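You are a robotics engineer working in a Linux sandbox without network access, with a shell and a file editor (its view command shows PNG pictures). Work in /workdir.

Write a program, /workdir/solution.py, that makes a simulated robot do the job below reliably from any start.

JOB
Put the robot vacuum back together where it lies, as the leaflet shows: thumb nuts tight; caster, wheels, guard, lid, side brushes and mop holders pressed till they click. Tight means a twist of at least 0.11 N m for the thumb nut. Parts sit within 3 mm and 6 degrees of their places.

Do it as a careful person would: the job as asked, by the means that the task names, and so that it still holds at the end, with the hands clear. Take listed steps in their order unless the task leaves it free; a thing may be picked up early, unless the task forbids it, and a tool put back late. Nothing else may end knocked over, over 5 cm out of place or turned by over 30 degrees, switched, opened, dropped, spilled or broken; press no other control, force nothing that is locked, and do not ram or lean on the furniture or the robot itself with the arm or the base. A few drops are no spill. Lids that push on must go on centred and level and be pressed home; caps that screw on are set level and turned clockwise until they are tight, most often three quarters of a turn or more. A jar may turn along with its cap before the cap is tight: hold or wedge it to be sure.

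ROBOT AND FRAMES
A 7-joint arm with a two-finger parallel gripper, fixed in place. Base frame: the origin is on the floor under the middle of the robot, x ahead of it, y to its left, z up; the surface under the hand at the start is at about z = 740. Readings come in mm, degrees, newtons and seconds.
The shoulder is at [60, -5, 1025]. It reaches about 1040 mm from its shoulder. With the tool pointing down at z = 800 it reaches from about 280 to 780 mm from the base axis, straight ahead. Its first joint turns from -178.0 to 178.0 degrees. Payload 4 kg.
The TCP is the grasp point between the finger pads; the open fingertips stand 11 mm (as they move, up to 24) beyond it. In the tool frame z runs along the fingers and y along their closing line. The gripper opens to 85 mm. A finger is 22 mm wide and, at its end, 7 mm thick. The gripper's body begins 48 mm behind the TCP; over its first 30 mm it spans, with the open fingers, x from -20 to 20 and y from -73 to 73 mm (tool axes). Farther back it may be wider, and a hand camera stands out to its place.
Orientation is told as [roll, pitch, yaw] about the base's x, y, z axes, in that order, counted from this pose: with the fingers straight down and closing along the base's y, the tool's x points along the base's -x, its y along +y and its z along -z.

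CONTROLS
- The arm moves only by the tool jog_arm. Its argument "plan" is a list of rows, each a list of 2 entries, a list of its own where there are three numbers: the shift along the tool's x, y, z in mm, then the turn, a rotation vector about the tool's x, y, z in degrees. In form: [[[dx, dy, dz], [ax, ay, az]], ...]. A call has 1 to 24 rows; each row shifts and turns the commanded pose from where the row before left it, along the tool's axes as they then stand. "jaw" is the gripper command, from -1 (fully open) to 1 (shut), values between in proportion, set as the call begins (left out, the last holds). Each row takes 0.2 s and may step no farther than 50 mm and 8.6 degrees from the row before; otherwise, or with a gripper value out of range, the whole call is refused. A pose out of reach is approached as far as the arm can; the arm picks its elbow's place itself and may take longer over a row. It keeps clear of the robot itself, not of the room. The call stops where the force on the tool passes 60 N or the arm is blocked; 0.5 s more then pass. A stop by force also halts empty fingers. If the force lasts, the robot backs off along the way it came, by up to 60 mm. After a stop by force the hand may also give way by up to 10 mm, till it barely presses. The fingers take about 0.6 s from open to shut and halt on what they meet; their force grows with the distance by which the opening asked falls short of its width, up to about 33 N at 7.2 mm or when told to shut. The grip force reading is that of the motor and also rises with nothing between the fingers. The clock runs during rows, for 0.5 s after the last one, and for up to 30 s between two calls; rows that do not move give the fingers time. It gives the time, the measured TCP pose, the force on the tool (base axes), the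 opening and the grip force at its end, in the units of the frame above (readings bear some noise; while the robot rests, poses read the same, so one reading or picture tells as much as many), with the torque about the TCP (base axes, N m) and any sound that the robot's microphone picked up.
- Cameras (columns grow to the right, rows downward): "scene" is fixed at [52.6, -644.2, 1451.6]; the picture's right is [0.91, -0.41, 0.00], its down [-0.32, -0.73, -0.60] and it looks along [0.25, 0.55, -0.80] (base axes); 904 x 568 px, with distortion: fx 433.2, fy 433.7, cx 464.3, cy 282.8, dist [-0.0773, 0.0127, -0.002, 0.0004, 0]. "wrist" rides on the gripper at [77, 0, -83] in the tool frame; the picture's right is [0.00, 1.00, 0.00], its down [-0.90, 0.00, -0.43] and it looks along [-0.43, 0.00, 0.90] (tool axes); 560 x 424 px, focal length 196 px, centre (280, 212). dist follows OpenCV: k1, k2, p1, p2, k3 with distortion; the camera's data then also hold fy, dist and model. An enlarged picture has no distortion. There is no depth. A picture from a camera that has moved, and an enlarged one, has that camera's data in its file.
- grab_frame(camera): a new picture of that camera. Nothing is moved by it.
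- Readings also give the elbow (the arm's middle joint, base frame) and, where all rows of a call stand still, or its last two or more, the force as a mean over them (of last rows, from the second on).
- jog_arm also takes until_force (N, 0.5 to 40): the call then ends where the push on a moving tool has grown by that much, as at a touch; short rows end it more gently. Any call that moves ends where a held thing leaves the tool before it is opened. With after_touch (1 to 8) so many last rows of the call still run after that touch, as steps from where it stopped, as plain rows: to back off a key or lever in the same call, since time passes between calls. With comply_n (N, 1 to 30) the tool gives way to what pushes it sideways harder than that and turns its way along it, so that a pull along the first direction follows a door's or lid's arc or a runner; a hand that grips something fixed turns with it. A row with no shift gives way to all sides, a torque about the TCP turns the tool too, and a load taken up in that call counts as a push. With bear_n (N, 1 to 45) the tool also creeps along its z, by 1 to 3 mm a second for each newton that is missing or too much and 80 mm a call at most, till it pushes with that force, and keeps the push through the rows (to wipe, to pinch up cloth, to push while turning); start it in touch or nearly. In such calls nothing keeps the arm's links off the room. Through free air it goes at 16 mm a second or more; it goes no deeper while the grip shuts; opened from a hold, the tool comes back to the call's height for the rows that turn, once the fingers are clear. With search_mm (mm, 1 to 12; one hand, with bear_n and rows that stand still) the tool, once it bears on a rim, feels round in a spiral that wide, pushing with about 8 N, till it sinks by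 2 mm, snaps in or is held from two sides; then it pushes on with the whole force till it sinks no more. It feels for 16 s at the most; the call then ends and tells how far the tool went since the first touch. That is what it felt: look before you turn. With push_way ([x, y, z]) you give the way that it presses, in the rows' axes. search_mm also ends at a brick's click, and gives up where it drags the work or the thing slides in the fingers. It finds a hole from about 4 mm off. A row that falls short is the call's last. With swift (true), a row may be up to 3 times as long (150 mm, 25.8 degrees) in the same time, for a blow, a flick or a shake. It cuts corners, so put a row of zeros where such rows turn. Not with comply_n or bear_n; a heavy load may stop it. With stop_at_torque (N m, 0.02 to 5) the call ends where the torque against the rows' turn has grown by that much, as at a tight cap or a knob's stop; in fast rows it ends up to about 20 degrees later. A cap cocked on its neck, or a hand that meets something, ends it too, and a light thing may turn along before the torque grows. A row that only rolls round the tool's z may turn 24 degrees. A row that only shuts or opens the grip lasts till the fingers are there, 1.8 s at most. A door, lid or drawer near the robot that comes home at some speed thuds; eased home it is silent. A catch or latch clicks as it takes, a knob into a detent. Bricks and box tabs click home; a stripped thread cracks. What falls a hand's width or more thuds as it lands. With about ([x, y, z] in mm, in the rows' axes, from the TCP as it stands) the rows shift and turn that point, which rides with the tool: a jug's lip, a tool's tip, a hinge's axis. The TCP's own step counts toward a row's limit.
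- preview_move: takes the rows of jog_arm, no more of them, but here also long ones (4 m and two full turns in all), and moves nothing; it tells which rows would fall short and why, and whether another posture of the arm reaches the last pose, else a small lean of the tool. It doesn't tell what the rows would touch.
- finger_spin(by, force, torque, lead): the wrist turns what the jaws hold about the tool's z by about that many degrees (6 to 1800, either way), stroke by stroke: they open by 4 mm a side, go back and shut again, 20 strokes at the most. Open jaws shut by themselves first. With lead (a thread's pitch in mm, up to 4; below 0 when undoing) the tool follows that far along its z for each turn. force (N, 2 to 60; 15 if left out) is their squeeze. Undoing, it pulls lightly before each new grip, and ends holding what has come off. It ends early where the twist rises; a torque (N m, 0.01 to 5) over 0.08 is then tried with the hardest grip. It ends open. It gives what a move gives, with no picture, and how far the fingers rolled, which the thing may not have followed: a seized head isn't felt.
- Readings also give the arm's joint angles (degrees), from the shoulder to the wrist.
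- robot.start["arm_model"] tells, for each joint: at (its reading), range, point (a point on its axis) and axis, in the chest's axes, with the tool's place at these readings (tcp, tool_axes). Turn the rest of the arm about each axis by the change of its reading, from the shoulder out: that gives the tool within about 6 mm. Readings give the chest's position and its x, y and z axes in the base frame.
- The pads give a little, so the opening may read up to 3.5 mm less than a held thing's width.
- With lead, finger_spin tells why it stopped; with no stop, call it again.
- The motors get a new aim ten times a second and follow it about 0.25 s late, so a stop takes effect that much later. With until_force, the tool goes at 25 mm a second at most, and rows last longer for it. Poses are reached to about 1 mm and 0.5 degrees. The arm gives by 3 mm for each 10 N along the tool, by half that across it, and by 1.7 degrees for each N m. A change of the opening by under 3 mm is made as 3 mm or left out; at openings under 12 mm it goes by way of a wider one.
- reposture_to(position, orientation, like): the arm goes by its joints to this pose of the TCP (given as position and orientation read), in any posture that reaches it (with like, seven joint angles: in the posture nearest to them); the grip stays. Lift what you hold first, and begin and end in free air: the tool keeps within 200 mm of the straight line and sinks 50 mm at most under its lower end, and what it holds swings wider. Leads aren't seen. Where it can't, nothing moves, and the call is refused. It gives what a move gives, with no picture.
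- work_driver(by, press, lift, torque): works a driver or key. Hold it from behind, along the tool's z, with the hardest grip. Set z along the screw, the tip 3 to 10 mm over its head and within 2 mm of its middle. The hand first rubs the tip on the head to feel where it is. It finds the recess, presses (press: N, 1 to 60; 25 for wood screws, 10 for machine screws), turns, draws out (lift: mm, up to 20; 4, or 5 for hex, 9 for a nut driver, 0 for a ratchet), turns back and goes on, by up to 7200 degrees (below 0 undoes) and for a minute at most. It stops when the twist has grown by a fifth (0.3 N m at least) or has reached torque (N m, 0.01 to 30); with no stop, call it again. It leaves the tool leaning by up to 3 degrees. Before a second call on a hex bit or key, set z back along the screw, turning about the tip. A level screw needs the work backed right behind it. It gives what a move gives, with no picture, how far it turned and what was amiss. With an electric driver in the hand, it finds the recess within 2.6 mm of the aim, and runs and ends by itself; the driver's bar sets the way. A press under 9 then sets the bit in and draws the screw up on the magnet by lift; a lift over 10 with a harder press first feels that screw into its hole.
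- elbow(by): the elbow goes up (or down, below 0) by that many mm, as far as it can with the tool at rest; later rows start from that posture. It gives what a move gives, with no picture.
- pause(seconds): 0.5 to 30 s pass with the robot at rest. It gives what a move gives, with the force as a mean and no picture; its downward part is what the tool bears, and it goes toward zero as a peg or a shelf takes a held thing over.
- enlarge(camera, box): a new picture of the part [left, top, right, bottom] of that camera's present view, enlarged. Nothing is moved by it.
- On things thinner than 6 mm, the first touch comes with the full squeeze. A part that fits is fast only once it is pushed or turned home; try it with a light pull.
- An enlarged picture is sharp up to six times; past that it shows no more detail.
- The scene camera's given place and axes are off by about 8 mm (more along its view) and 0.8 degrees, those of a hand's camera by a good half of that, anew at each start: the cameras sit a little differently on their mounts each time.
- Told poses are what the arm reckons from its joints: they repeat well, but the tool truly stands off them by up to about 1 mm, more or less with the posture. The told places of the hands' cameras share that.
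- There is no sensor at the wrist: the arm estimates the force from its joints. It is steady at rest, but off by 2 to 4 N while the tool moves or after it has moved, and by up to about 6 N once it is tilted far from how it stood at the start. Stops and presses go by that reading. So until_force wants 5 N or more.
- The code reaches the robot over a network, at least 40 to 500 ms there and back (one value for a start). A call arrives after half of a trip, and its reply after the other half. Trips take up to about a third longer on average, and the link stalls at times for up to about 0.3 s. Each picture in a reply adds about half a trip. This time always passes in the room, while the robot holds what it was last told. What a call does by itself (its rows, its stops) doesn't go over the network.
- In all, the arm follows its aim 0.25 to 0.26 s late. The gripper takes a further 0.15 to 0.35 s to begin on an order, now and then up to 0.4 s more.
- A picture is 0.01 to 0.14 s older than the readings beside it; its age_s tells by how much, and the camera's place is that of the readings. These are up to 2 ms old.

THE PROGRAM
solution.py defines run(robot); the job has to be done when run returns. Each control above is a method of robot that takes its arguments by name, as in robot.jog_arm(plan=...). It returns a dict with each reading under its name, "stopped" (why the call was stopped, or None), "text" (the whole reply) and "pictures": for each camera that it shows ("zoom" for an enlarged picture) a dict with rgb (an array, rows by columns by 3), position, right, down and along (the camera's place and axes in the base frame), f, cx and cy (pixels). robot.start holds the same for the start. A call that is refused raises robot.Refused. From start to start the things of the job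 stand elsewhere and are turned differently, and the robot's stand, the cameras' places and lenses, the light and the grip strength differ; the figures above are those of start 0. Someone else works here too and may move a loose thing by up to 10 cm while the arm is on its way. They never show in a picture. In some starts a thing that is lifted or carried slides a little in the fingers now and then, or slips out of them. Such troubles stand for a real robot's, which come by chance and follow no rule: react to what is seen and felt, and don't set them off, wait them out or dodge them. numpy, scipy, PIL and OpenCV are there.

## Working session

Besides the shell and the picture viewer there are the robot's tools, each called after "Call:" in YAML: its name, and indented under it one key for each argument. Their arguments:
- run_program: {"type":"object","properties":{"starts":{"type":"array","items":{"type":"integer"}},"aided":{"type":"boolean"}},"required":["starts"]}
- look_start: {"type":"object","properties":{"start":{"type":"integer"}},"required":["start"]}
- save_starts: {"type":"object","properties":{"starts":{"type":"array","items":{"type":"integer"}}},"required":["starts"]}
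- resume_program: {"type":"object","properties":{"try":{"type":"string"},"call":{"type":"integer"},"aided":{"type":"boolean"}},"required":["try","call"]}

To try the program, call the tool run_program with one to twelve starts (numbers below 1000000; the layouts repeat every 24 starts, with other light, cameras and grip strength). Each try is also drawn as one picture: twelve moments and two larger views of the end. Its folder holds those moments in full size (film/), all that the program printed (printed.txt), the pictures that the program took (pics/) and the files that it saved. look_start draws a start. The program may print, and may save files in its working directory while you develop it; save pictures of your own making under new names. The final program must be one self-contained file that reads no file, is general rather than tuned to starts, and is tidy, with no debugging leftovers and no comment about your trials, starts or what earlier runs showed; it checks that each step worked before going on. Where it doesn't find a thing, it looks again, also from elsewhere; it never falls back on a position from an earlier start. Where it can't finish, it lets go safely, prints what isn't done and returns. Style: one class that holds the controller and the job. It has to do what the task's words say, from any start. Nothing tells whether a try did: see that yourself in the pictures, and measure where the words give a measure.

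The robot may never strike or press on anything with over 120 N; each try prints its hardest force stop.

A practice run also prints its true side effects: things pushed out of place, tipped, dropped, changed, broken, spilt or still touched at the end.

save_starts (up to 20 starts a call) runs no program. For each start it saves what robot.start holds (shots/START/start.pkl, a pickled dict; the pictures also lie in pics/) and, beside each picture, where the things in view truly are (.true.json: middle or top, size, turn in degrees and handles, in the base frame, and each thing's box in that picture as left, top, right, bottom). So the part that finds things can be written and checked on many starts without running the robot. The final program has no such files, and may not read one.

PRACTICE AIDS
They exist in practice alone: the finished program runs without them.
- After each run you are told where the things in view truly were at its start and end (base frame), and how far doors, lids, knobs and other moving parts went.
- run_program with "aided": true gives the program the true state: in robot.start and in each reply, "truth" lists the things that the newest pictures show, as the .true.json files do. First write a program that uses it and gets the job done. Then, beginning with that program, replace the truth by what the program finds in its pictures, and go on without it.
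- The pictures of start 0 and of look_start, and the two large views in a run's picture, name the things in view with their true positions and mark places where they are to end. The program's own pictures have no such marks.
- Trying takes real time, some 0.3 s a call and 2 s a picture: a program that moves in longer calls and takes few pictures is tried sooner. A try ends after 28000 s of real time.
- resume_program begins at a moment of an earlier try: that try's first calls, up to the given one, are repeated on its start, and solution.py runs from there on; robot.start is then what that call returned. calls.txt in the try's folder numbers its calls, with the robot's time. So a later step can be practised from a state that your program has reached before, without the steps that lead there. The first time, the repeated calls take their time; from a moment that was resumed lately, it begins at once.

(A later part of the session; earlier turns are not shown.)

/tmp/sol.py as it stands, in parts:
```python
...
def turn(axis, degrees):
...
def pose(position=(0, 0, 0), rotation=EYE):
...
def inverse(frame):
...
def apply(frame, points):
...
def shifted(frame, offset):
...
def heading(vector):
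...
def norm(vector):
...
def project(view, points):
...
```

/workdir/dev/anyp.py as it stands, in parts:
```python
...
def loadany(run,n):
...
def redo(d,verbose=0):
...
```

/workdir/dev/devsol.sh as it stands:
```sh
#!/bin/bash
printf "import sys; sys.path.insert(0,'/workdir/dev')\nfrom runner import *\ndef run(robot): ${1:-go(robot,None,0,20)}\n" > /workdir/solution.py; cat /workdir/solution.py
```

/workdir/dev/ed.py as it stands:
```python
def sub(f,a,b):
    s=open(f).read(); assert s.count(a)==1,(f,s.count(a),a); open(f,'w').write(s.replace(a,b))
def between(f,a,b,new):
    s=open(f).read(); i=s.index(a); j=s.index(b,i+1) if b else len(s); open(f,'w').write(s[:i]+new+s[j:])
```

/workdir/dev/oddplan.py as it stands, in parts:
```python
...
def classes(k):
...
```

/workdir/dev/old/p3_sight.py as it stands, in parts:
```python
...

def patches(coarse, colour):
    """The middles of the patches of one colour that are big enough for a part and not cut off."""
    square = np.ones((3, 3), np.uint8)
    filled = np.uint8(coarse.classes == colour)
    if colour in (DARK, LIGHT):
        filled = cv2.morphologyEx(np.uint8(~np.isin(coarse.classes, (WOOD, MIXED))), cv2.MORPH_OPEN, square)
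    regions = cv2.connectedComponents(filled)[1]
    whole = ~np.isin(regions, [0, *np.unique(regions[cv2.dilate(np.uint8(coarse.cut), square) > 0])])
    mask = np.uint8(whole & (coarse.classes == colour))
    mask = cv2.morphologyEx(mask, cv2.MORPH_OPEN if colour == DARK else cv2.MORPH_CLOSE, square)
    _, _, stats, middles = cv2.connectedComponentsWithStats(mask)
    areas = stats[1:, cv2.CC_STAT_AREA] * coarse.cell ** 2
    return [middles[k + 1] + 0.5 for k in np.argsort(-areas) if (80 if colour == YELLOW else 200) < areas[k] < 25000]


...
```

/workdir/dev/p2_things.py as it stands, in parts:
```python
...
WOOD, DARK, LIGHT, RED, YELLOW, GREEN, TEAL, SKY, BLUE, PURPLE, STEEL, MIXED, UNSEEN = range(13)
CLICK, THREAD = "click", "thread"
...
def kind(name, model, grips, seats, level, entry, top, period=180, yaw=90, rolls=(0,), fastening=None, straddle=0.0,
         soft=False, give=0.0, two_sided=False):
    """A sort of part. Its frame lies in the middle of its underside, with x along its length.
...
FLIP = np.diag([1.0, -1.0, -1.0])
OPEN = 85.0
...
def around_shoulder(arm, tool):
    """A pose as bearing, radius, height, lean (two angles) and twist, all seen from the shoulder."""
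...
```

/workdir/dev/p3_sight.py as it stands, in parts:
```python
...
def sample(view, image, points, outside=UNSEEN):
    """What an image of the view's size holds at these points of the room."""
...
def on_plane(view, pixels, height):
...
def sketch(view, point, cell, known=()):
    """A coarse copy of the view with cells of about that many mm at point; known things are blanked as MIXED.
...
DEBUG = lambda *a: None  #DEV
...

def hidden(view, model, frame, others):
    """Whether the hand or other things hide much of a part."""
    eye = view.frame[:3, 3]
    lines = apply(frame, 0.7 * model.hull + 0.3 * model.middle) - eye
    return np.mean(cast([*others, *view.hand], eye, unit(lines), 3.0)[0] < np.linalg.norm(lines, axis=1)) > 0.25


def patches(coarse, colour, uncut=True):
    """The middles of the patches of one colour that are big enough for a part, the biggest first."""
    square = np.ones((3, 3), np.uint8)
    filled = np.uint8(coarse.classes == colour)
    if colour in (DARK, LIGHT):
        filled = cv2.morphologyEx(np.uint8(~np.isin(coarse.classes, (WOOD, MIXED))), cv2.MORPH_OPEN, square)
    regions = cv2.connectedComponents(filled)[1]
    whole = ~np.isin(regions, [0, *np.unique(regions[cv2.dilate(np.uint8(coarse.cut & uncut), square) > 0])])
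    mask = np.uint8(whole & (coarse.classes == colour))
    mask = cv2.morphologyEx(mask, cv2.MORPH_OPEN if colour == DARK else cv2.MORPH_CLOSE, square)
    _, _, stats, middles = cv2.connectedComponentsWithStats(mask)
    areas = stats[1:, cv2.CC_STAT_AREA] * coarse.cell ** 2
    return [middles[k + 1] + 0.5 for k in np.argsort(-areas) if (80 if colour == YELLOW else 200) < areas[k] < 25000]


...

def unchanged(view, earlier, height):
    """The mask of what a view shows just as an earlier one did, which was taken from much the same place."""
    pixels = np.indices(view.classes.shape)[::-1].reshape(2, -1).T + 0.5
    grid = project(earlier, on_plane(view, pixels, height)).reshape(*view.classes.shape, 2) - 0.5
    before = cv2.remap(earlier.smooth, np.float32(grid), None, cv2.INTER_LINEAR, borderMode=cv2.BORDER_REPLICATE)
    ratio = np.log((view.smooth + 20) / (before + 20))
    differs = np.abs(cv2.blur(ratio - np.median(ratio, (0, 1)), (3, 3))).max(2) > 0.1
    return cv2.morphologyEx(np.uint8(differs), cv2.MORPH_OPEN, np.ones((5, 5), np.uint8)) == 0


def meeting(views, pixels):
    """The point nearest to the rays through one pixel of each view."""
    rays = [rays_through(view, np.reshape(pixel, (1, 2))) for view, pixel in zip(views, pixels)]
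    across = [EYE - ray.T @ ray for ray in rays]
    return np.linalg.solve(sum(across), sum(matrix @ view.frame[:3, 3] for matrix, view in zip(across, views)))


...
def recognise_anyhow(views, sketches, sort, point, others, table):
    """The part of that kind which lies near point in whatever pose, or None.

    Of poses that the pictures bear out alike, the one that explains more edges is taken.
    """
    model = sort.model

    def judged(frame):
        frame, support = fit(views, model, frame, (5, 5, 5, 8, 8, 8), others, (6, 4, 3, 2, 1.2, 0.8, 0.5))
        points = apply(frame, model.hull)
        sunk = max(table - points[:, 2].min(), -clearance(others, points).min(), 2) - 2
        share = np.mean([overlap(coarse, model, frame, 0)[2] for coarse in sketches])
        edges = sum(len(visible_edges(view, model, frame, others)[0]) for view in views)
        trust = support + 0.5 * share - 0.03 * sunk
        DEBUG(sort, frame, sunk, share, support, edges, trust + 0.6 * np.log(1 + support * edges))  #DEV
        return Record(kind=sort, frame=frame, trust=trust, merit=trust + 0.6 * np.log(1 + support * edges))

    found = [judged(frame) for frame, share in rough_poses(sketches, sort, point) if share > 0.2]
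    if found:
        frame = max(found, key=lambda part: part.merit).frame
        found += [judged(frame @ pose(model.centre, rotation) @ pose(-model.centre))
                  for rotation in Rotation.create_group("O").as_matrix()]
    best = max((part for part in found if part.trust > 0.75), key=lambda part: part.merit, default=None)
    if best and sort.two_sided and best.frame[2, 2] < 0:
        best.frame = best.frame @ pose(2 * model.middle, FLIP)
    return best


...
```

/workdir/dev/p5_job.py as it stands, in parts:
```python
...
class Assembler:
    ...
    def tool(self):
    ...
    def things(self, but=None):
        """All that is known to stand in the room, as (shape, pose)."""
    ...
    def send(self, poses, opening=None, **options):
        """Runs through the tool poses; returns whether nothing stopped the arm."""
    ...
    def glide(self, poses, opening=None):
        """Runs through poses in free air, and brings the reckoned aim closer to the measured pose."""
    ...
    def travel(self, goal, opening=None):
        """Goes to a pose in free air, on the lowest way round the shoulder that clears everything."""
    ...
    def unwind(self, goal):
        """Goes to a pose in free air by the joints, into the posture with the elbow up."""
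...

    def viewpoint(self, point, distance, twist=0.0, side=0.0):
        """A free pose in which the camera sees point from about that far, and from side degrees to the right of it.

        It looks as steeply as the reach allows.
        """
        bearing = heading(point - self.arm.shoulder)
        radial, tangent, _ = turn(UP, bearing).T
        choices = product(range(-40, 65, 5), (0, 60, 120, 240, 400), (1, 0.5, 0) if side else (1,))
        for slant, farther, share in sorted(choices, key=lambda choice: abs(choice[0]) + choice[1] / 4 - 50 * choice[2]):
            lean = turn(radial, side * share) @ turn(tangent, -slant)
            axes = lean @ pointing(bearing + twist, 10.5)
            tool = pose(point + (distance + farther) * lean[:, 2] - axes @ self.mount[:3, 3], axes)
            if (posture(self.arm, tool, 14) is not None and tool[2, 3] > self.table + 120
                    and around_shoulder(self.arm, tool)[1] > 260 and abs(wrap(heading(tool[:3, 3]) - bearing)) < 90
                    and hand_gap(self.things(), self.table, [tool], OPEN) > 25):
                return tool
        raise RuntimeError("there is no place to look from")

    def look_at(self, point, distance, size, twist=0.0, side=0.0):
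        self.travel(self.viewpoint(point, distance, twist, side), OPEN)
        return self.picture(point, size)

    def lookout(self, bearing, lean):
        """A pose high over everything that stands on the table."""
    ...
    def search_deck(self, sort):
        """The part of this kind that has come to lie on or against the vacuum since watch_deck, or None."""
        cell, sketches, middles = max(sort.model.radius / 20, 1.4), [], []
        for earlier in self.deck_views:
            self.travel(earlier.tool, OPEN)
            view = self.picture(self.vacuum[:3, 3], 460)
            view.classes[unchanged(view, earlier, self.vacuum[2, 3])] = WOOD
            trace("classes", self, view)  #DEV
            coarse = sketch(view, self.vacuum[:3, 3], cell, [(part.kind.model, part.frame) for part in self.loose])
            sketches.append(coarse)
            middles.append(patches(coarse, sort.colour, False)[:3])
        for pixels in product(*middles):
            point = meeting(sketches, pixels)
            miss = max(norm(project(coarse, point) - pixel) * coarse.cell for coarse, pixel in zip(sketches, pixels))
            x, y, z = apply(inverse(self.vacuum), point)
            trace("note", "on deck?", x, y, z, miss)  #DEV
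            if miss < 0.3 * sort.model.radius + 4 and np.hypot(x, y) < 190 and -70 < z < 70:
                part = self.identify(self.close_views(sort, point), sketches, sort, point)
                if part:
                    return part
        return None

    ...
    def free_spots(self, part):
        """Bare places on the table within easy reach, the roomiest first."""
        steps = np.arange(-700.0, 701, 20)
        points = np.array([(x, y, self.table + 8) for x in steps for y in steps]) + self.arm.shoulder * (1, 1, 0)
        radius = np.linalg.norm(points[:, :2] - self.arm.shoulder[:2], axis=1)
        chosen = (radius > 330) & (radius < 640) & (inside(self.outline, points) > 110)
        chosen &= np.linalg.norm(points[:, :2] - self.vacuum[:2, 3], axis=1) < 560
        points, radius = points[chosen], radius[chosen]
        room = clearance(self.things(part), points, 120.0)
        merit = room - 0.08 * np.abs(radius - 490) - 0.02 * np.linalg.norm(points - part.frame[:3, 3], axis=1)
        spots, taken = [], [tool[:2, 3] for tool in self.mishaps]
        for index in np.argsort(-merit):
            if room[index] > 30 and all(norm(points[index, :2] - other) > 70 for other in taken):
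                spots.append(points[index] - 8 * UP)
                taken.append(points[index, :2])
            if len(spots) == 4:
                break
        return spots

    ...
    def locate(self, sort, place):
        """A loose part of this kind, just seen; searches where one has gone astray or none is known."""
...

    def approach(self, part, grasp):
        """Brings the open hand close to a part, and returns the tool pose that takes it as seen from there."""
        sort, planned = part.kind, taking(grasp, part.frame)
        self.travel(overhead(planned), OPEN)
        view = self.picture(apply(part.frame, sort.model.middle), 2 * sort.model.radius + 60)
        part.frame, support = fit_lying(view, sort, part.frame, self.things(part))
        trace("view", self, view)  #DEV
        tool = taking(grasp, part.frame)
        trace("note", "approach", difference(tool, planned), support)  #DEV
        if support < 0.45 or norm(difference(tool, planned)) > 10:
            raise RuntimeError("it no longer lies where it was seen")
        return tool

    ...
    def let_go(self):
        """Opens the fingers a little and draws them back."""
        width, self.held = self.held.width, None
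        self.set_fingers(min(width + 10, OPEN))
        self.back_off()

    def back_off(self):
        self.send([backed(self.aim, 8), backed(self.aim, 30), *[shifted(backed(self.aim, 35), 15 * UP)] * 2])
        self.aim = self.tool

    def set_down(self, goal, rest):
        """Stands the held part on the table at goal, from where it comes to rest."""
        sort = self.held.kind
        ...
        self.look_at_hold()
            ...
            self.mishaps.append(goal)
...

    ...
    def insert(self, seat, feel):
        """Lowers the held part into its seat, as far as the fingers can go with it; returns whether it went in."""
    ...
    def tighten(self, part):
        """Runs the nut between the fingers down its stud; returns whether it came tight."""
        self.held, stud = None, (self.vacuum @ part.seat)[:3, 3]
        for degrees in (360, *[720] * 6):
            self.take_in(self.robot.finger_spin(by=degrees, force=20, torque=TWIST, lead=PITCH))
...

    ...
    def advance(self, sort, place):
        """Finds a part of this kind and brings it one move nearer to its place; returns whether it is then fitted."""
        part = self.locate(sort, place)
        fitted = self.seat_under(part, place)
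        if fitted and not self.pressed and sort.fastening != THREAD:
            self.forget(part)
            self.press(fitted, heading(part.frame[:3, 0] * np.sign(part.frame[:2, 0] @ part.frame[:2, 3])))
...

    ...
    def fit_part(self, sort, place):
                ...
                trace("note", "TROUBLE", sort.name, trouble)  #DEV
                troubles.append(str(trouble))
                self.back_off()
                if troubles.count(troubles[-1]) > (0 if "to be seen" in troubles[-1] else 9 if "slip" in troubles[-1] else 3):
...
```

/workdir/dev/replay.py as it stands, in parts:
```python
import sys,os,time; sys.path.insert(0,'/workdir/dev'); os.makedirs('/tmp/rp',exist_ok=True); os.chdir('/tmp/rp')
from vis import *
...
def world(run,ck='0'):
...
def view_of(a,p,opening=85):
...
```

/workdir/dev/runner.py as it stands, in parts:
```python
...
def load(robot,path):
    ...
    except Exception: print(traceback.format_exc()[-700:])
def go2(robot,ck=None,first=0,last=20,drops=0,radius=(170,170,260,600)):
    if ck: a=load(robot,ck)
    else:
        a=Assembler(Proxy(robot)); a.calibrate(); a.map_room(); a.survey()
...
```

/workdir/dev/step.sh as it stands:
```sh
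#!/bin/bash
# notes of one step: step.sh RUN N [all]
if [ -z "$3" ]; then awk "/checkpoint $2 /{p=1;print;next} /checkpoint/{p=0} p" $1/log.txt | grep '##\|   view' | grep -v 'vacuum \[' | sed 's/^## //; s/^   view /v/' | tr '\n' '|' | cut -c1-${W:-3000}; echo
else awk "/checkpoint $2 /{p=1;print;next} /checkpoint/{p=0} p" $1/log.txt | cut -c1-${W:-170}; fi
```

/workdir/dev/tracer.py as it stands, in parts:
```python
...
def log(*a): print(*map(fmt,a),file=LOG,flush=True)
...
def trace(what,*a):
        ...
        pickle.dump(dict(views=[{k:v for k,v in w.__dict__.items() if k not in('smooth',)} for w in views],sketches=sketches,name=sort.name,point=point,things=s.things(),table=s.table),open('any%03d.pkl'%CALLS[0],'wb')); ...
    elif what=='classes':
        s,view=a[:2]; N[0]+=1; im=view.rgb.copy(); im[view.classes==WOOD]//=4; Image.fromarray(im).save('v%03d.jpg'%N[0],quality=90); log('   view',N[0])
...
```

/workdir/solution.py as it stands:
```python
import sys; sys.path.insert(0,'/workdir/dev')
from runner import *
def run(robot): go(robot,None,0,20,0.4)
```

```bash
cd /workdir/dev; cat > /tmp/e.py <<'E'
import sys; sys.path.insert(0,'/workdir/dev')
from ed import *
f='/workdir/dev/p3_sight.py'
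between(f,'def unchanged(','def meeting(','''def keep_newcomer(view, earlier, sort, height):
    """Leaves of a view's colours only those of this kind of part that an earlier view from the same place lacks.

    Shadows and whatever else may or may not belong to the part become MIXED, all the rest counts as bare WOOD.
    """
    pixels = np.indices(view.classes.shape)[::-1].reshape(2, -1).T + 0.5
    grid = np.float32(project(earlier, on_plane(view, pixels, height)).reshape(*view.classes.shape, 2) - 0.5)
    before = cv2.remap(earlier.smooth, grid, None, cv2.INTER_LINEAR, borderMode=cv2.BORDER_REPLICATE)
    ratio = np.log((view.smooth + 20) / (before + 20))
    ratio = cv2.blur(ratio - np.median(ratio, (0, 1)), (3, 3))
    changed = cv2.morphologyEx(np.uint8(np.abs(ratio).max(2) > 0.1), cv2.MORPH_OPEN, np.ones((5, 5), np.uint8)) > 0
    shaded = (view.classes == cv2.remap(earlier.classes, grid, None, cv2.INTER_NEAREST)) & (ratio[..., 1] < 0)
    own = np.isin(view.classes, [solid.colour for solid in sort.model.solids])
    view.classes = np.uint8(np.select([own & changed & ~shaded, own | changed], [view.classes, MIXED], WOOD))


def clusters(coarse, sort):
    """The pixels round which a sketch holds most of a kind's colours, the likeliest first."""
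    worth = np.select([coarse.classes == sort.colour, np.isin(coarse.classes, (WOOD, MIXED))], [1, 0], 0.4)
    heat = cv2.GaussianBlur(np.float32(worth), (0, 0), 0.45 * sort.model.radius / coarse.cell)
    rows, columns = np.nonzero((heat == cv2.dilate(heat, np.ones((5, 5)))) & (heat > 0.05))
    return np.c_[columns, rows][np.argsort(-heat[rows, columns])] + 0.5


''')
sub(f,'def patches(coarse, colour, uncut=True):','def patches(coarse, colour):')
sub(f,'np.uint8(coarse.cut & uncut)','np.uint8(coarse.cut)')
f='/workdir/dev/p5_job.py'
sub(f,'view.classes[unchanged(view, earlier, self.vacuum[2, 3])] = WOOD','keep_newcomer(view, earlier, sort, self.vacuum[2, 3])')
sub(f,'middles.append(patches(coarse, sort.colour, False)[:3])','middles.append(clusters(coarse, sort)[:3])')
E
python /tmp/e.py
cat > deckt.py <<'E'
from anyp import *
from multiprocessing import Pool
def one(f):
    c=pickle.load(open(f,'rb')); a=world(c['run'],c['step']); sort=STEPS[int(c['step'])][0]
    vs=lambda k:[view_of(a,pic(x[:-4]+'png')) for x in c[k]]
    cell=max(sort.model.radius/20,1.4); sk=[]; mid=[]; txt=os.path.basename(f)[:-4]+' '+sort.name; ims=[]
    for v,e in zip(vs('now'),vs('ref')):
        keep_newcomer(v,e,sort,a.vacuum[2,3])
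        s=sketch(v,a.vacuum[:3,3],cell,[(p.kind.model,p.frame) for p in a.loose if p.kind is not sort]); sk.append(s); mid.append(clusters(s,sort)[:3])
        ims.append(cv2.resize(PAL[s.classes],(560,424),interpolation=cv2.INTER_NEAREST))
    ds=[loadany(c['run'],n) for n in c['anyn']]
    for px in product(*mid):
        p=meeting(sk,px); miss=max(norm(project(s,p)-q)*s.cell for s,q in zip(sk,px)); x,y,z=apply(inverse(a.vacuum),p)
        if miss<0.3*sort.model.radius+4 and np.hypot(x,y)<190 and -70<z<70:
            txt+=f'\n      cand {np.round([x,y,z])} {miss:.0f}'
            for d in ds:
                if norm((d['point']-p)[:2])<40:
                    t=time.time(); got=redo(dict(d,sketches=sk,point=p)); txt+=f' -> {got and (got.frame[:3,3].round(),got.frame[2,:3].round(2),round(got.trust,2))} {time.time()-t:.0f}s was {c["found"] and c["found"][0][-50:]}'
    return txt,[v.rgb]+ims
if __name__=='__main__':
    fs=[f for f in sorted(glob.glob('/tmp/deck/*.pkl')) if not sys.argv[1:] or any(k in f for k in sys.argv[1:])]
    res=Pool(os.cpu_count()).map(one,fs,1)
    print(' | '.join(t[4:] for t,_ in res if 'cand' not in t)); print('\n'.join(t for t,_ in res if 'cand' in t))
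    if len(res)<7: grid([i for _,ims in res for i in ims],3 if len(res)<4 else 6,scale=0.6)
E
nproc; OMP_NUM_THREADS=1 python deckt.py
```

```text
2multiprocessing.pool.RemoteTraceback: 
"""
Traceback (most recent call last):
  File "/workdir/dev/deckt.py", line 8, in one
    keep_newcomer(v,e,sort,a.vacuum[2,3])
    ~~~~~~~~~~~~~^^^^^^^^^^^^^^^^^^^^^^^^
  File "/workdir/dev/p3_sight.py", line 266, in keep_newcomer
    view.classes = np.uint8(np.select([own & changed & ~shaded, own | changed], [view.classes, MIXED], WOOD))
                            ~~~~~~~~~^^^^^^^^^^^^^^^^^^^^^^^^^^^^^^^^^^^^^^^^^^^^^^^^^^^^^^^^^^^^^^^^^^^^^^^
TypeError: Cannot cast array data from dtype('int64') to dtype('uint8') according to the rule 'same_kind'
"""

The above exception was the direct cause of the following exception:

Traceback (most recent call last):
  File "/workdir/dev/deckt.py", line 22, in <module>
    res=Pool(os.cpu_count()).map(one,fs,1)
TypeError: Cannot cast array data from dtype('int64') to dtype('uint8') according to the rule 'same_kind'
```

```bash
cd /workdir/dev; cat > /tmp/e.py <<'E'
import sys; sys.path.insert(0,'/workdir/dev')
from ed import *
f='/workdir/dev/p3_sight.py'
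sub(f,'    view.classes = np.uint8(np.select([own & changed & ~shaded, own | changed], [view.classes, MIXED], WOOD))\n','''    view.classes[~(own & changed) | shaded] = MIXED
    view.classes[~(own | changed)] = WOOD
''')
E
python /tmp/e.py; OMP_NUM_THREADS=1 python deckt.py
```

```text
start0_4_0 thumb nut | start17_0_0 water cartridge | start17_10_0 pleated filter | start17_2_0 battery pack | start17_6_1 brush roller | start17_8_0 dust cassette | start17_9_0 foam filter | start17_9_1 foam filter | start18_11_0 cassette lid | start18_14_0 drive wheel | start18_17_0 mop holder | start18_18_0 mop pad | start18_2_0 battery pack | start18_6_0 brush roller | start18_7_0 roller guard | start18_7_1 roller guard | start18_7_2 roller guard | start18_9_0 foam filter | start7_0_0 water cartridge | start7_2_0 battery pack | start7_2_1 battery pack | start7_3_0 battery cover | start7_3_1 battery cover | start9_2_0 battery pack | start9_2_1 battery pack | start9_2_2 battery pack | start9_2_3 battery pack | start9_2_4 battery pack
020_start0_0_0 water cartridge
      cand [  -3. -147.  -34.] 8 -> (array([ 440., -206.,  806.]), array([-0.02,  0.01,  1.  ]), np.float64(1.36)) 6s was dge [440.24 -206.04 806.45] [-0.02 0.01 1.00] 1.16
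      cand [   5. -121.    5.] 2 -> (array([ 440., -206.,  806.]), array([-0.02,  0.01,  1.  ]), np.float64(1.36)) 6s was dge [440.24 -206.04 806.45] [-0.02 0.01 1.00] 1.16
020_start0_10_0 pleated filter
      cand [-77. -92. -10.] 1 -> (array([ 359., -160.,  811.]), array([ 0.  , -0.22,  0.97]), np.float64(1.32)) 6s was []
020_start0_4_1 thumb nut
      cand [  94. -104.   12.] 1
020_start17_10_1 pleated filter
      cand [-113.   -2.   -9.] 0
020_start17_6_0 brush roller
      cand [  2. 175.   2.] 18 -> (array([491., 122., 740.]), array([ 0.  , -0.04,  1.  ]), np.float64(1.24)) 6s was ller [490.83 123.17 762.71] [0.00 0.02 -1.00] 1.01
020_start17_8_1 dust cassette
      cand [-124.  -88.   19.] 3 -> (array([ 388., -173.,  806.]), array([-0.,  0.,  1.]), np.float64(1.46)) 6s was tte [388.47 -173.35 805.99] [-0.00 0.00 1.00] 1.30
020_start18_16_0 mop holder
      cand [45. -6. 15.] 0 -> (array([ 447., -130.,  820.]), array([0.01, 0.04, 1.  ]), np.float64(1.35)) 6s was lder [447.14 -130.27 819.82] [0.01 0.04 1.00] 1.22
020_start18_3_0 battery cover
      cand [114.  70.   8.] 4 -> (array([517., -44., 812.]), array([0.07, 0.04, 1.  ]), np.float64(1.37)) 7s was cover [516.74 -43.83 812.31] [0.07 0.04 1.00] 1.29
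020_start7_5_0 thumb nut
      cand [ 83.  53. -16.] 1 -> (array([563., 265., 813.]), array([-0.7 ,  0.25,  0.67]), np.float64(0.75)) 4s was []
020_start8_11_0 cassette lid
      cand [ -63. -141.   -6.] 0 -> (array([ 447., -210.,  806.]), array([-0.  ,  0.01,  1.  ]), np.float64(1.38)) 6s was lid [446.60 -210.22 806.39] [-0.00 0.01 1.00] 1.30
020_start8_1_0 ball caster
      cand [133.  12.  12.] 0 -> (array([644., -54., 806.]), array([-0.  ,  0.01,  1.  ]), np.float64(1.3)) 10s was ster [643.83 -54.02 805.88] [-0.00 0.01 1.00] 1.14
020_start8_5_0 thumb nut
      cand [  96. -111.    5.] 1
020_start9_3_0 battery cover
      cand [-76.   4.  64.] 7
020_start9_4_0 thumb nut
      cand [ 48. 133.   8.] 2 -> (array([567., 310., 806.]), array([0.02, 0.05, 1.  ]), np.float64(1.36)) 5s was []
020_start9_5_0 thumb nut
      cand [100. 116.   9.] 2
```

```bash
cd /workdir/dev; cat > /tmp/e.py <<'E'
import sys; sys.path.insert(0,'/workdir/dev')
from ed import *
f='/workdir/dev/p3_sight.py'
sub(f,'''def hidden(view, model''','''def turned_over(model, frame):
    return frame @ pose(2 * model.middle, FLIP)


def knurled(view, frame):
    """Whether the twelve ribs show on the top of a thumb nut that is taken to lie at frame; its underside is smooth."""
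    ring = apply(frame, [turn(UP, yaw) @ (9.5, 0, 11.3) for yaw in np.arange(96) * 3.75])
    waves = np.fft.rfft(np.log(sample(view, view.smooth[..., 1], ring) + 10)) / 48
    DEBUG("ribs", frame, norm(waves[11:14]))  #DEV
    return norm(waves[11:14]) > 0.05


def hidden(view, model''')
sub(f,'best.frame = best.frame @ pose(2 * model.middle, FLIP)','best.frame = turned_over(model, best.frame)')
f='/workdir/dev/p5_job.py'
sub(f,'''    def viewpoint(self, point, distance, twist=0.0, side=0.0):
        """A free pose in which the camera sees point from about that far, and from side degrees to the right of it.

        It looks as steeply as the reach allows.
        """''','''    def viewpoint(self, point, distance, twist=0.0, side=0.0, front=0.0):
        """A free pose in which the camera sees point from about that far.

        As far as the reach allows, it looks from side degrees to the right and front degrees in front of straight above.
        """''')
sub(f,'''        for slant, farther, share in sorted(choices, key=lambda choice: abs(choice[0]) + choice[1] / 4 - 50 * choice[2]):''',
'''        for slant, farther, share in sorted(choices, key=lambda way: abs(way[0] - front) + way[1] / 4 - 50 * way[2]):''')
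sub(f,'''    def look_at(self, point, distance, size, twist=0.0, side=0.0):
        self.travel(self.viewpoint(point, distance, twist, side), OPEN)''','''    def look_at(self, point, distance, size, twist=0.0, side=0.0, front=0.0):
        self.travel(self.viewpoint(point, distance, twist, side, front), OPEN)''')
sub(f,'''    def approach(self, part, grasp):''','''    def tell_ends(self, nut):
        """Looks at the end of a thumb nut that is easier to see, and puts right which end of its pose is the top."""
        model, middle = nut.kind.model, apply(nut.frame, nut.kind.model.middle)
        bearing = turn(UP, heading(middle - self.arm.shoulder))
        frame = max(nut.frame, turned_over(model, nut.frame), key=lambda frame: frame[:3, 2] @ bearing @ (-0.5, 0, 1))
        away, left, _ = frame[:3, 2] @ bearing
        view = self.look_at(middle, 240, 90, 0, -45 * left, -45 * away)
        frame = fit([view], model, frame, (1.5, 1.5, 1.5, 0.5, 0.5, 0.5), self.things(nut), (1.5, 0.8, 0.5))[0]
        if knurled(view, frame) != (frame[:3, 2] @ nut.frame[:3, 2] > 0):
            nut.frame = turned_over(model, nut.frame)
        trace("ribs", self, view, frame, nut)  #DEV

    def approach(self, part, grasp):''')
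sub(f,'''        part = self.locate(sort, place)
        fitted =''','''        part = self.locate(sort, place)
        if sort.fastening == THREAD:
            self.tell_ends(part)
        fitted =''')
sub(f,'''        self.held, stud = None, (self.vacuum @ part.seat)[:3, 3]
''','''        self.held, stud, start = None, (self.vacuum @ part.seat)[:3, 3], self.aim
''')
sub(f,'''        self.back_off()
        return "twist" in reason''','''        self.back_off()
        self.glide([shifted(self.aim, 30 * UP)])
        self.unwind(pose(self.aim[:3, 3], start[:3, :3]))
        return "twist" in reason''')
sub(f,'''    def set_down(self, goal, rest):''','''    def recover(self):
        """Backs off after a trouble, and goes to a plain posture if a joint has run to its end."""
        wound_up = any(key.startswith("out of reach") for key in self.state)
        self.back_off()
        if wound_up:
            self.send([shifted(self.aim, 80 * UP)])
            self.unwind(self.lookout(around_shoulder(self.arm, self.aim)[0], 0))

    def set_down(self, goal, rest):''')
sub(f,'''                troubles.append(str(trouble))
                self.back_off()''','''                troubles.append(str(trouble))
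                self.recover()''')
sub(f,'spots, taken = [], [tool[:2, 3] for tool in self.mishaps]','spots, taken = [], [frame[:2, 3] for frame in (part.frame, *self.mishaps)]')
f='/workdir/dev/tracer.py'
sub(f,"    elif what=='classes':","""    elif what=='ribs':
        s,view,frame,nut=a; import p3_sight; old=p3_sight.DEBUG; p3_sight.DEBUG=lambda n,f,r: log('## ribs',r,'top',nut.frame[2,2]); knurled(view,frame); p3_sight.DEBUG=old; trace('view',s,view)
    elif what=='classes':""")
f='/workdir/dev/runner.py'
sub(f,"radius=(170,170,260,600)):\n    if ck: a=load(robot,ck)\n","radius=(170,170,260,600),site=None,call=None):\n    if ck:\n        a=load(robot,ck); a.state=robot.start; a.aim=a.tool; a.robot.n=call or a.robot.n\n        if site is not None: a.astray=np.array(site,float)\n")
E
python /tmp/e.py; cd ..; grep -n 'self.free_spots' dev/p5_job.py; awk '$0 ~ /jog_arm|enlarge/' runs/020_start7/calls.txt | sed -n 548,625p | cut -c1-60 | tr '\n' '|' | cut -c1-1500; W=150 dev/step.sh runs/020_start7 5 all | grep -B2 -A6 PROVOKED
```

```text
444:        sort, things, spots, able = part.kind, self.things(part), self.free_spots(part), {}
817:                 for spot in self.free_spots(part) for yaw in range(0, 360, 20)]
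577 1239.4 s jog_arm|578 1241.6 s jog_arm|579 1242.8 s jog_arm|580 1243.2 s enlarge|581 1243.9 s enlarge|582 1245.8 s jog_arm|583 1247.1 s jog_arm|584 1247.4 s enlarge|585 1249.8 s jog_arm|586 1252.0 s jog_arm|587 1254.1 s jog_arm|588 1255.5 s jog_arm|589 1255.8 s enlarge|590 1258.7 s jog_arm|591 1261.0 s jog_arm|592 1263.0 s jog_arm|593 1264.6 s jog_arm|594 1267.5 s jog_arm|595 1268.7 s jog_arm|596 1269.1 s enlarge|597 1271.8 s jog_arm|598 1273.1 s jog_arm|599 1273.4 s enlarge|600 1276.2 s jog_arm|601 1277.4 s jog_arm|602 1277.8 s enlarge|603 1280.0 s jog_arm|604 1281.2 s jog_arm|605 1281.5 s enlarge|606 1283.6 s jog_arm|607 1284.8 s jog_arm|608 1285.2 s enlarge|609 1288.5 s jog_arm|610 1289.7 s jog_arm|611 1290.0 s enlarge|612 1292.1 s jog_arm|613 1293.4 s jog_arm|614 1293.7 s enlarge|615 1295.8 s jog_arm|616 1297.0 s jog_arm|617 1297.3 s enlarge|618 1299.4 s jog_arm|620 1302.6 s jog_arm|621 1303.0 s enlarge|622 1310.2 s jog_arm|623 1311.4 s jog_arm|624 1311.7 s enlarge|625 1314.1 s jog_arm|626 1316.3 s jog_arm|627 1318.4 s jog_arm|628 1319.8 s jog_arm|629 1320.2 s enlarge|630 1322.4 s jog_arm|631 1323.7 s jog_arm|632 1324.0 s enlarge|633 1324.6 s enlarge|634 1326.0 s jog_arm|635 1326.4 s enlarge|636 1327.0 s enlarge|637 1328.5 s jog_arm|638 1332.0 s jog_arm|640 1355.6 s jog_arm|641 1356.9 s jog_arm|643 1415.9 s jog_arm|645 1474.8 s jog_arm|646 1476.1 s jog_arm|648 1535.0 s jog_arm|650 1594.2 s jog_arm|652 1653.5 s jog_arm|654 1712.8 s jog_arm|655 1714.4 s jog_arm|656 1717.
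## hold [-0.00 0.47 -0.03 0.01 -0.01 0.00] 0.90
   view 108
## PROVOKED thumb nut
   t1263 [568.50 164.40 875.00] lean 0 F [-1.30 -0.20 0.00] w 13.60 0.00 j3 -0 j7 -2 err 1.0  
## TROUBLE thumb nut it slipped out of the fingers
   t1265 [569.10 164.50 925.60] lean 0 F [-0.80 -0.20 0.00] w 13.60 0.00 j3 -0 j7 -2 err 0.4  
   t1268 [423.30 252.80 1025.10] lean 17 F [-0.10 1.40 -0.10] w 85.20 0.00 j3 -0 j7 -25 err 0.9  
   t1269 [423.60 252.90 1024.80] lean 17 F [0.30 1.20 -0.20] w 85.20 0.00 j3 -0 j7 -25 err 0.9  
   view 109
```

```bash
cd /workdir; dev/devsol.sh "go(robot,'/workdir/runs/020_start7/ck_5.pkl',5,6,site=(568,164,875),call=604)"
```

```text
import sys; sys.path.insert(0,'/workdir/dev')
from runner import *
def run(robot): go(robot,'/workdir/runs/020_start7/ck_5.pkl',5,6,site=(568,164,875),call=604)
```

Call:
resume_program:
  try: "020_start7"
  call: 604
  aided: true

```text
start 7: the program ran to its end; ended at 2169 s after 400 calls; force stops 0; side effects: none; picture: runs/021_start7/film.png
truly, at the start (base frame, mm): robot vacuum middle [487.0, 215.0, 780.0], turned -89.0 degrees; battery pack middle [454.0, 431.0, 755.0], turned -177.0 degrees; battery cover middle [439.0, 557.0, 747.0], turned -84.0 degrees; brush roller middle [246.0, 463.0, 754.0], turned 83.0 degrees; water cartridge middle [787.0, -45.0, 756.0], turned -176.0 degrees; dust cassette middle [256.0, 3.0, 760.0], turned -77.0 degrees; foam filter middle [356.0, -37.0, 746.0], turned -106.0 degrees; pleated filter middle [269.0, -110.0, 747.0], turned -91.0 degrees; mop pad middle [620.0, -14.0, 747.0], turned -101.0 degrees; mop pad middle [562.0, -149.0, 747.0], turned -79.0 degrees; thumb nut middle [422.0, 773.0, 746.0], turned -65.0 degrees; thumb nut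 middle [306.0, 752.0, 746.0], turned -125.0 degrees; ball caster middle [253.0, 692.0, 755.0], turned 95.0 degrees; drive wheel middle [583.0, 483.0, 758.0], turned -135.0 degrees; drive wheel middle [667.0, 607.0, 758.0], turned 87.0 degrees; roller guard middle [344.0, 566.0, 748.0], turned -88.0 degrees
truly, at the end (base frame, mm): robot vacuum middle [488.0, 215.0, 780.0], turned -89.0 degrees; battery cover middle [569.0, 215.0, 813.0], turned -89.0 degrees; brush roller middle [246.0, 463.0, 754.0], turned 83.0 degrees; water cartridge middle [430.0, 214.0, 800.0], turned -89.0 degrees; dust cassette middle [256.0, 3.0, 760.0], turned -77.0 degrees; foam filter middle [356.0, -37.0, 746.0], turned -106.0 degrees; pleated filter middle [269.0, -110.0, 747.0], turned -91.0 degrees; mop pad middle [620.0, -14.0, 747.0], turned -101.0 degrees; mop pad middle [562.0, -149.0, 747.0], turned -79.0 degrees; thumb nut middle [567.0, 267.0, 816.0], turned 39.0 degrees; thumb nut middle [568.0, 165.0, 816.0], turned -134.0 degrees; ball caster middle [620.0, 216.0, 807.0], turned -90.0 degrees; drive wheel middle [586.0, 488.0, 758.0], turned -136.0 degrees; drive wheel middle [667.0, 607.0, 758.0], turned 87.0 degrees; roller guard middle [344.0, 566.0, 748.0], turned -88.0 degrees; side brush middle [502.0, -261.0, 748.0], turned -73.0 degrees
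```

```bash
cd /workdir; W=6000 dev/step.sh runs/021_start7 5 | sed 's/hold \[[^]]*\]/h/g; s/approach \[[^]]*\]/a/g'; cat runs/021_start7/printed.txt | head
```

```text
#### checkpoint 5 call 604|deck 0.92|v1|v2|on deck? 58.20 -8.90 151.01 29.10|on deck? 74.58 49.11 12.68 2.63|any 1|on table? [640.81 60.18 754.92]|any 2|found thumb nut [640.91 58.19 740.69] [-0.00 -0.00 1.00] 1.29|v3|ribs 0.00 top -1.00|v4|move thumb nut final False tilt 60 skew 0|v5|a 0.83|gripped thumb nut 21.80 22.80 32.00 [-0.10 -0.31 0.56]|h 0.77|v6|h 0.87|v7|set down -1.76|v8|v9|on deck? 70.58 45.17 28.16 1.39|any 3|on deck? 128.84 -70.36 -245.85 44.65|on deck? 72.39 57.06 -0.49 0.52|any 4|on deck? 96.72 -34.09 -81.61 75.35|on deck? 21.42 -31.68 239.36 183.27|on deck? 21.99 -66.79 227.50 198.52|on table? [399.45 -323.06 754.92]|any 5|found thumb nut [405.55 -327.90 746.61] [0.73 -0.24 0.64] 0.89|v10|ribs 0.08 top 0.64|v11|move thumb nut final False tilt -45 skew 0|v12|a 0.32|TROUBLE thumb nut it no longer lies where it was seen|v13|v14|on deck? 21.05 -32.76 239.00 183.83|on deck? 23.19 -31.77 242.58 206.18|on deck? 23.89 -23.63 246.85 215.32|on deck? 56.63 -8.67 148.06 30.52|on deck? 60.90 -7.04 151.30 44.67|on deck? 57.71 5.32 171.46 60.12|on table? [399.08 -323.59 754.92]|any 6|found thumb nut [405.55 -327.85 746.78] [-0.78 -0.01 0.62] 0.90|v15|ribs 0.06 top 0.62|v16|move thumb nut final False tilt -45 skew 0|v17|a 0.41|TROUBLE thumb nut it no longer lies where it was seen|v18|v19|on deck? 56.17 -7.18 149.53 29.59|on deck? 61.02 -8.93 147.20 39.46|on deck? 57.73 5.78 171.44 58.89|on table? [398.80 -323.52 754.92]|any 7|found thumb nut [405.60 -328.30 746.00] [-0.76 -0.20 0.62] 0.90|v20|ribs 0.05 top -0.62|v21|move thumb nut final False tilt 285 skew 0|v22|a 0.56|gripped thumb nut 21.80 22.40 29.80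 [-0.05 -0.72 -0.45]|h 0.45|v23|h 0.45|v24|set down -0.33|v25|v26|on deck? 44.72 -39.19 230.49 98.45|on deck? 53.35 -81.87 203.99 77.95|on table? [621.78 -297.95 754.92]|any 8|found thumb nut [621.06 -297.41 740.56] [0.01 -0.04 1.00] 1.30|v27|ribs 0.01 top -1.00|v28|move thumb nut final False tilt 300 skew 0|v29|a 0.83|gripped thumb nut 21.80 22.80 31.20 [0.05 0.24 -0.19]|h 0.70|v30|h 0.89|v31|set down -0.16|v32|v33|on deck? -147.92 191.60 -56.47 0.71|on deck? 39.93 5.42 349.24 34889.53|on deck? 44.92 -5.11 383.29 41485.50|on deck? 6.65 51.36 176.73 77.81|on deck? 69.66 45.13 30.23 0.72|any 9|on deck? 77.94 42.38 9.87 4.29|any 10|on deck? 15.01 16.96 204.47 37.62|on deck? 56.21 -6.45 151.23 29.77|on deck? 60.07 -9.99 145.88 34.14|on table? [338.68 401.81 754.92]|any 11|found thumb nut [344.04 408.89 747.78] [0.81 -0.06 0.59] 0.85|v34|ribs 0.09 top 0.59|v35|move thumb nut final False tilt -45 skew 0|v36|a 0.35|TROUBLE thumb nut it no longer lies where it was seen|v37|v38|on deck? -148.59 191.19 -56.72 0.09|on deck? 40.65 5.77 347.57 34448.38|on deck? 32.53 29.67 287.94 804.30|on deck? 7.84 65.80 180.44 132.60|on deck? 87.21 89.01 -34.89 32.51|on deck? 94.38 103.34 2.21 0.45|any 12|on table? [339.33 401.35 754.92]|any 13|found thumb nut [344.41 408.64 747.08] [-0.80 -0.03 0.60] 0.89|v39|ribs 0.08 top 0.60|v40|move thumb nut final False tilt 135 skew 0|v41|a 0.46|gripped thumb nut 21.80 22.80 29.80 [-0.28 -0.37 0.19]|h 0.33|v42|h 0.52|v43|set down -0.41|v44|v45|on deck? 44.28 -39.38 230.86 98.92|on deck? 52.98 -83.95 202.91 75.96|on deck? 45.62 -31.05 238.50 131.04|on deck? 70.92 45.50 20.79 0.47|any 14|on deck? 125.03 -65.71 -228.15 47.39|on deck? 71.51 58.00 74.89 27.79|on table? [618.31 -291.88 754.92]|any 15|found thumb nut [625.11 -294.09 747.42] [-0.76 -0.08 0.64] 0.87|v46|ribs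 0.07 top 0.64|v47|move thumb nut final False tilt -30 skew 0|v48|a 0.51|gripped thumb nut 22.50 22.80 34.80 [-0.69 0.47 0.18]|h 0.49|v49|h 0.53|v50|set down 2.13|v51|located thumb nut [681.80 -98.64 739.92] 1.00 1.63|v52|ribs 0.22 top 1.00|v53|move thumb nut final True tilt 0 skew 0|v54|a 0.81|gripped thumb nut 22.50 22.80 28.70 [-0.09 -0.57 -0.08]|h 0.91|v55|h 0.84|v56|v57|h 0.90|v58|v59|lowered 9.83 11.70 -0.86 False|spun [-1.25 0.60 7.15] 0.40 360.00 |spun [0.15 0.40 2.75] 0.89 720.00 |spun [-0.35 0.40 1.95] 0.36 720.00 |spun [-0.35 0.70 2.85] 0.41 341.00 the twist at the wrist rose to the torque asked for|pushed 0.05 True|
```

```bash
cd /workdir; cat > /tmp/a.py <<'E'
import sys; sys.path.insert(0,'/workdir/dev')
from anyp import *
ims=[]
crop=lambda im:cv2.resize(np.ascontiguousarray(im[212-90:212+90,280-90:280+90]),(240,240),interpolation=cv2.INTER_NEAREST)
for n,vs in ((5,(10,11,12)),(11,(34,35,36)),(15,(46,47,48))):
    d=loadany('021_start7',n)
    ims+=[crop(v.rgb) for v in d['views']]+[crop(PAL[v.classes]) for v in d['views'][::2]]+[crop(np.array(Image.open('/workdir/runs/021_start7/v%03d.jpg'%k))) for k in vs]
grid(ims,8)
E
python /tmp/a.py
```

```text
(no output)
```

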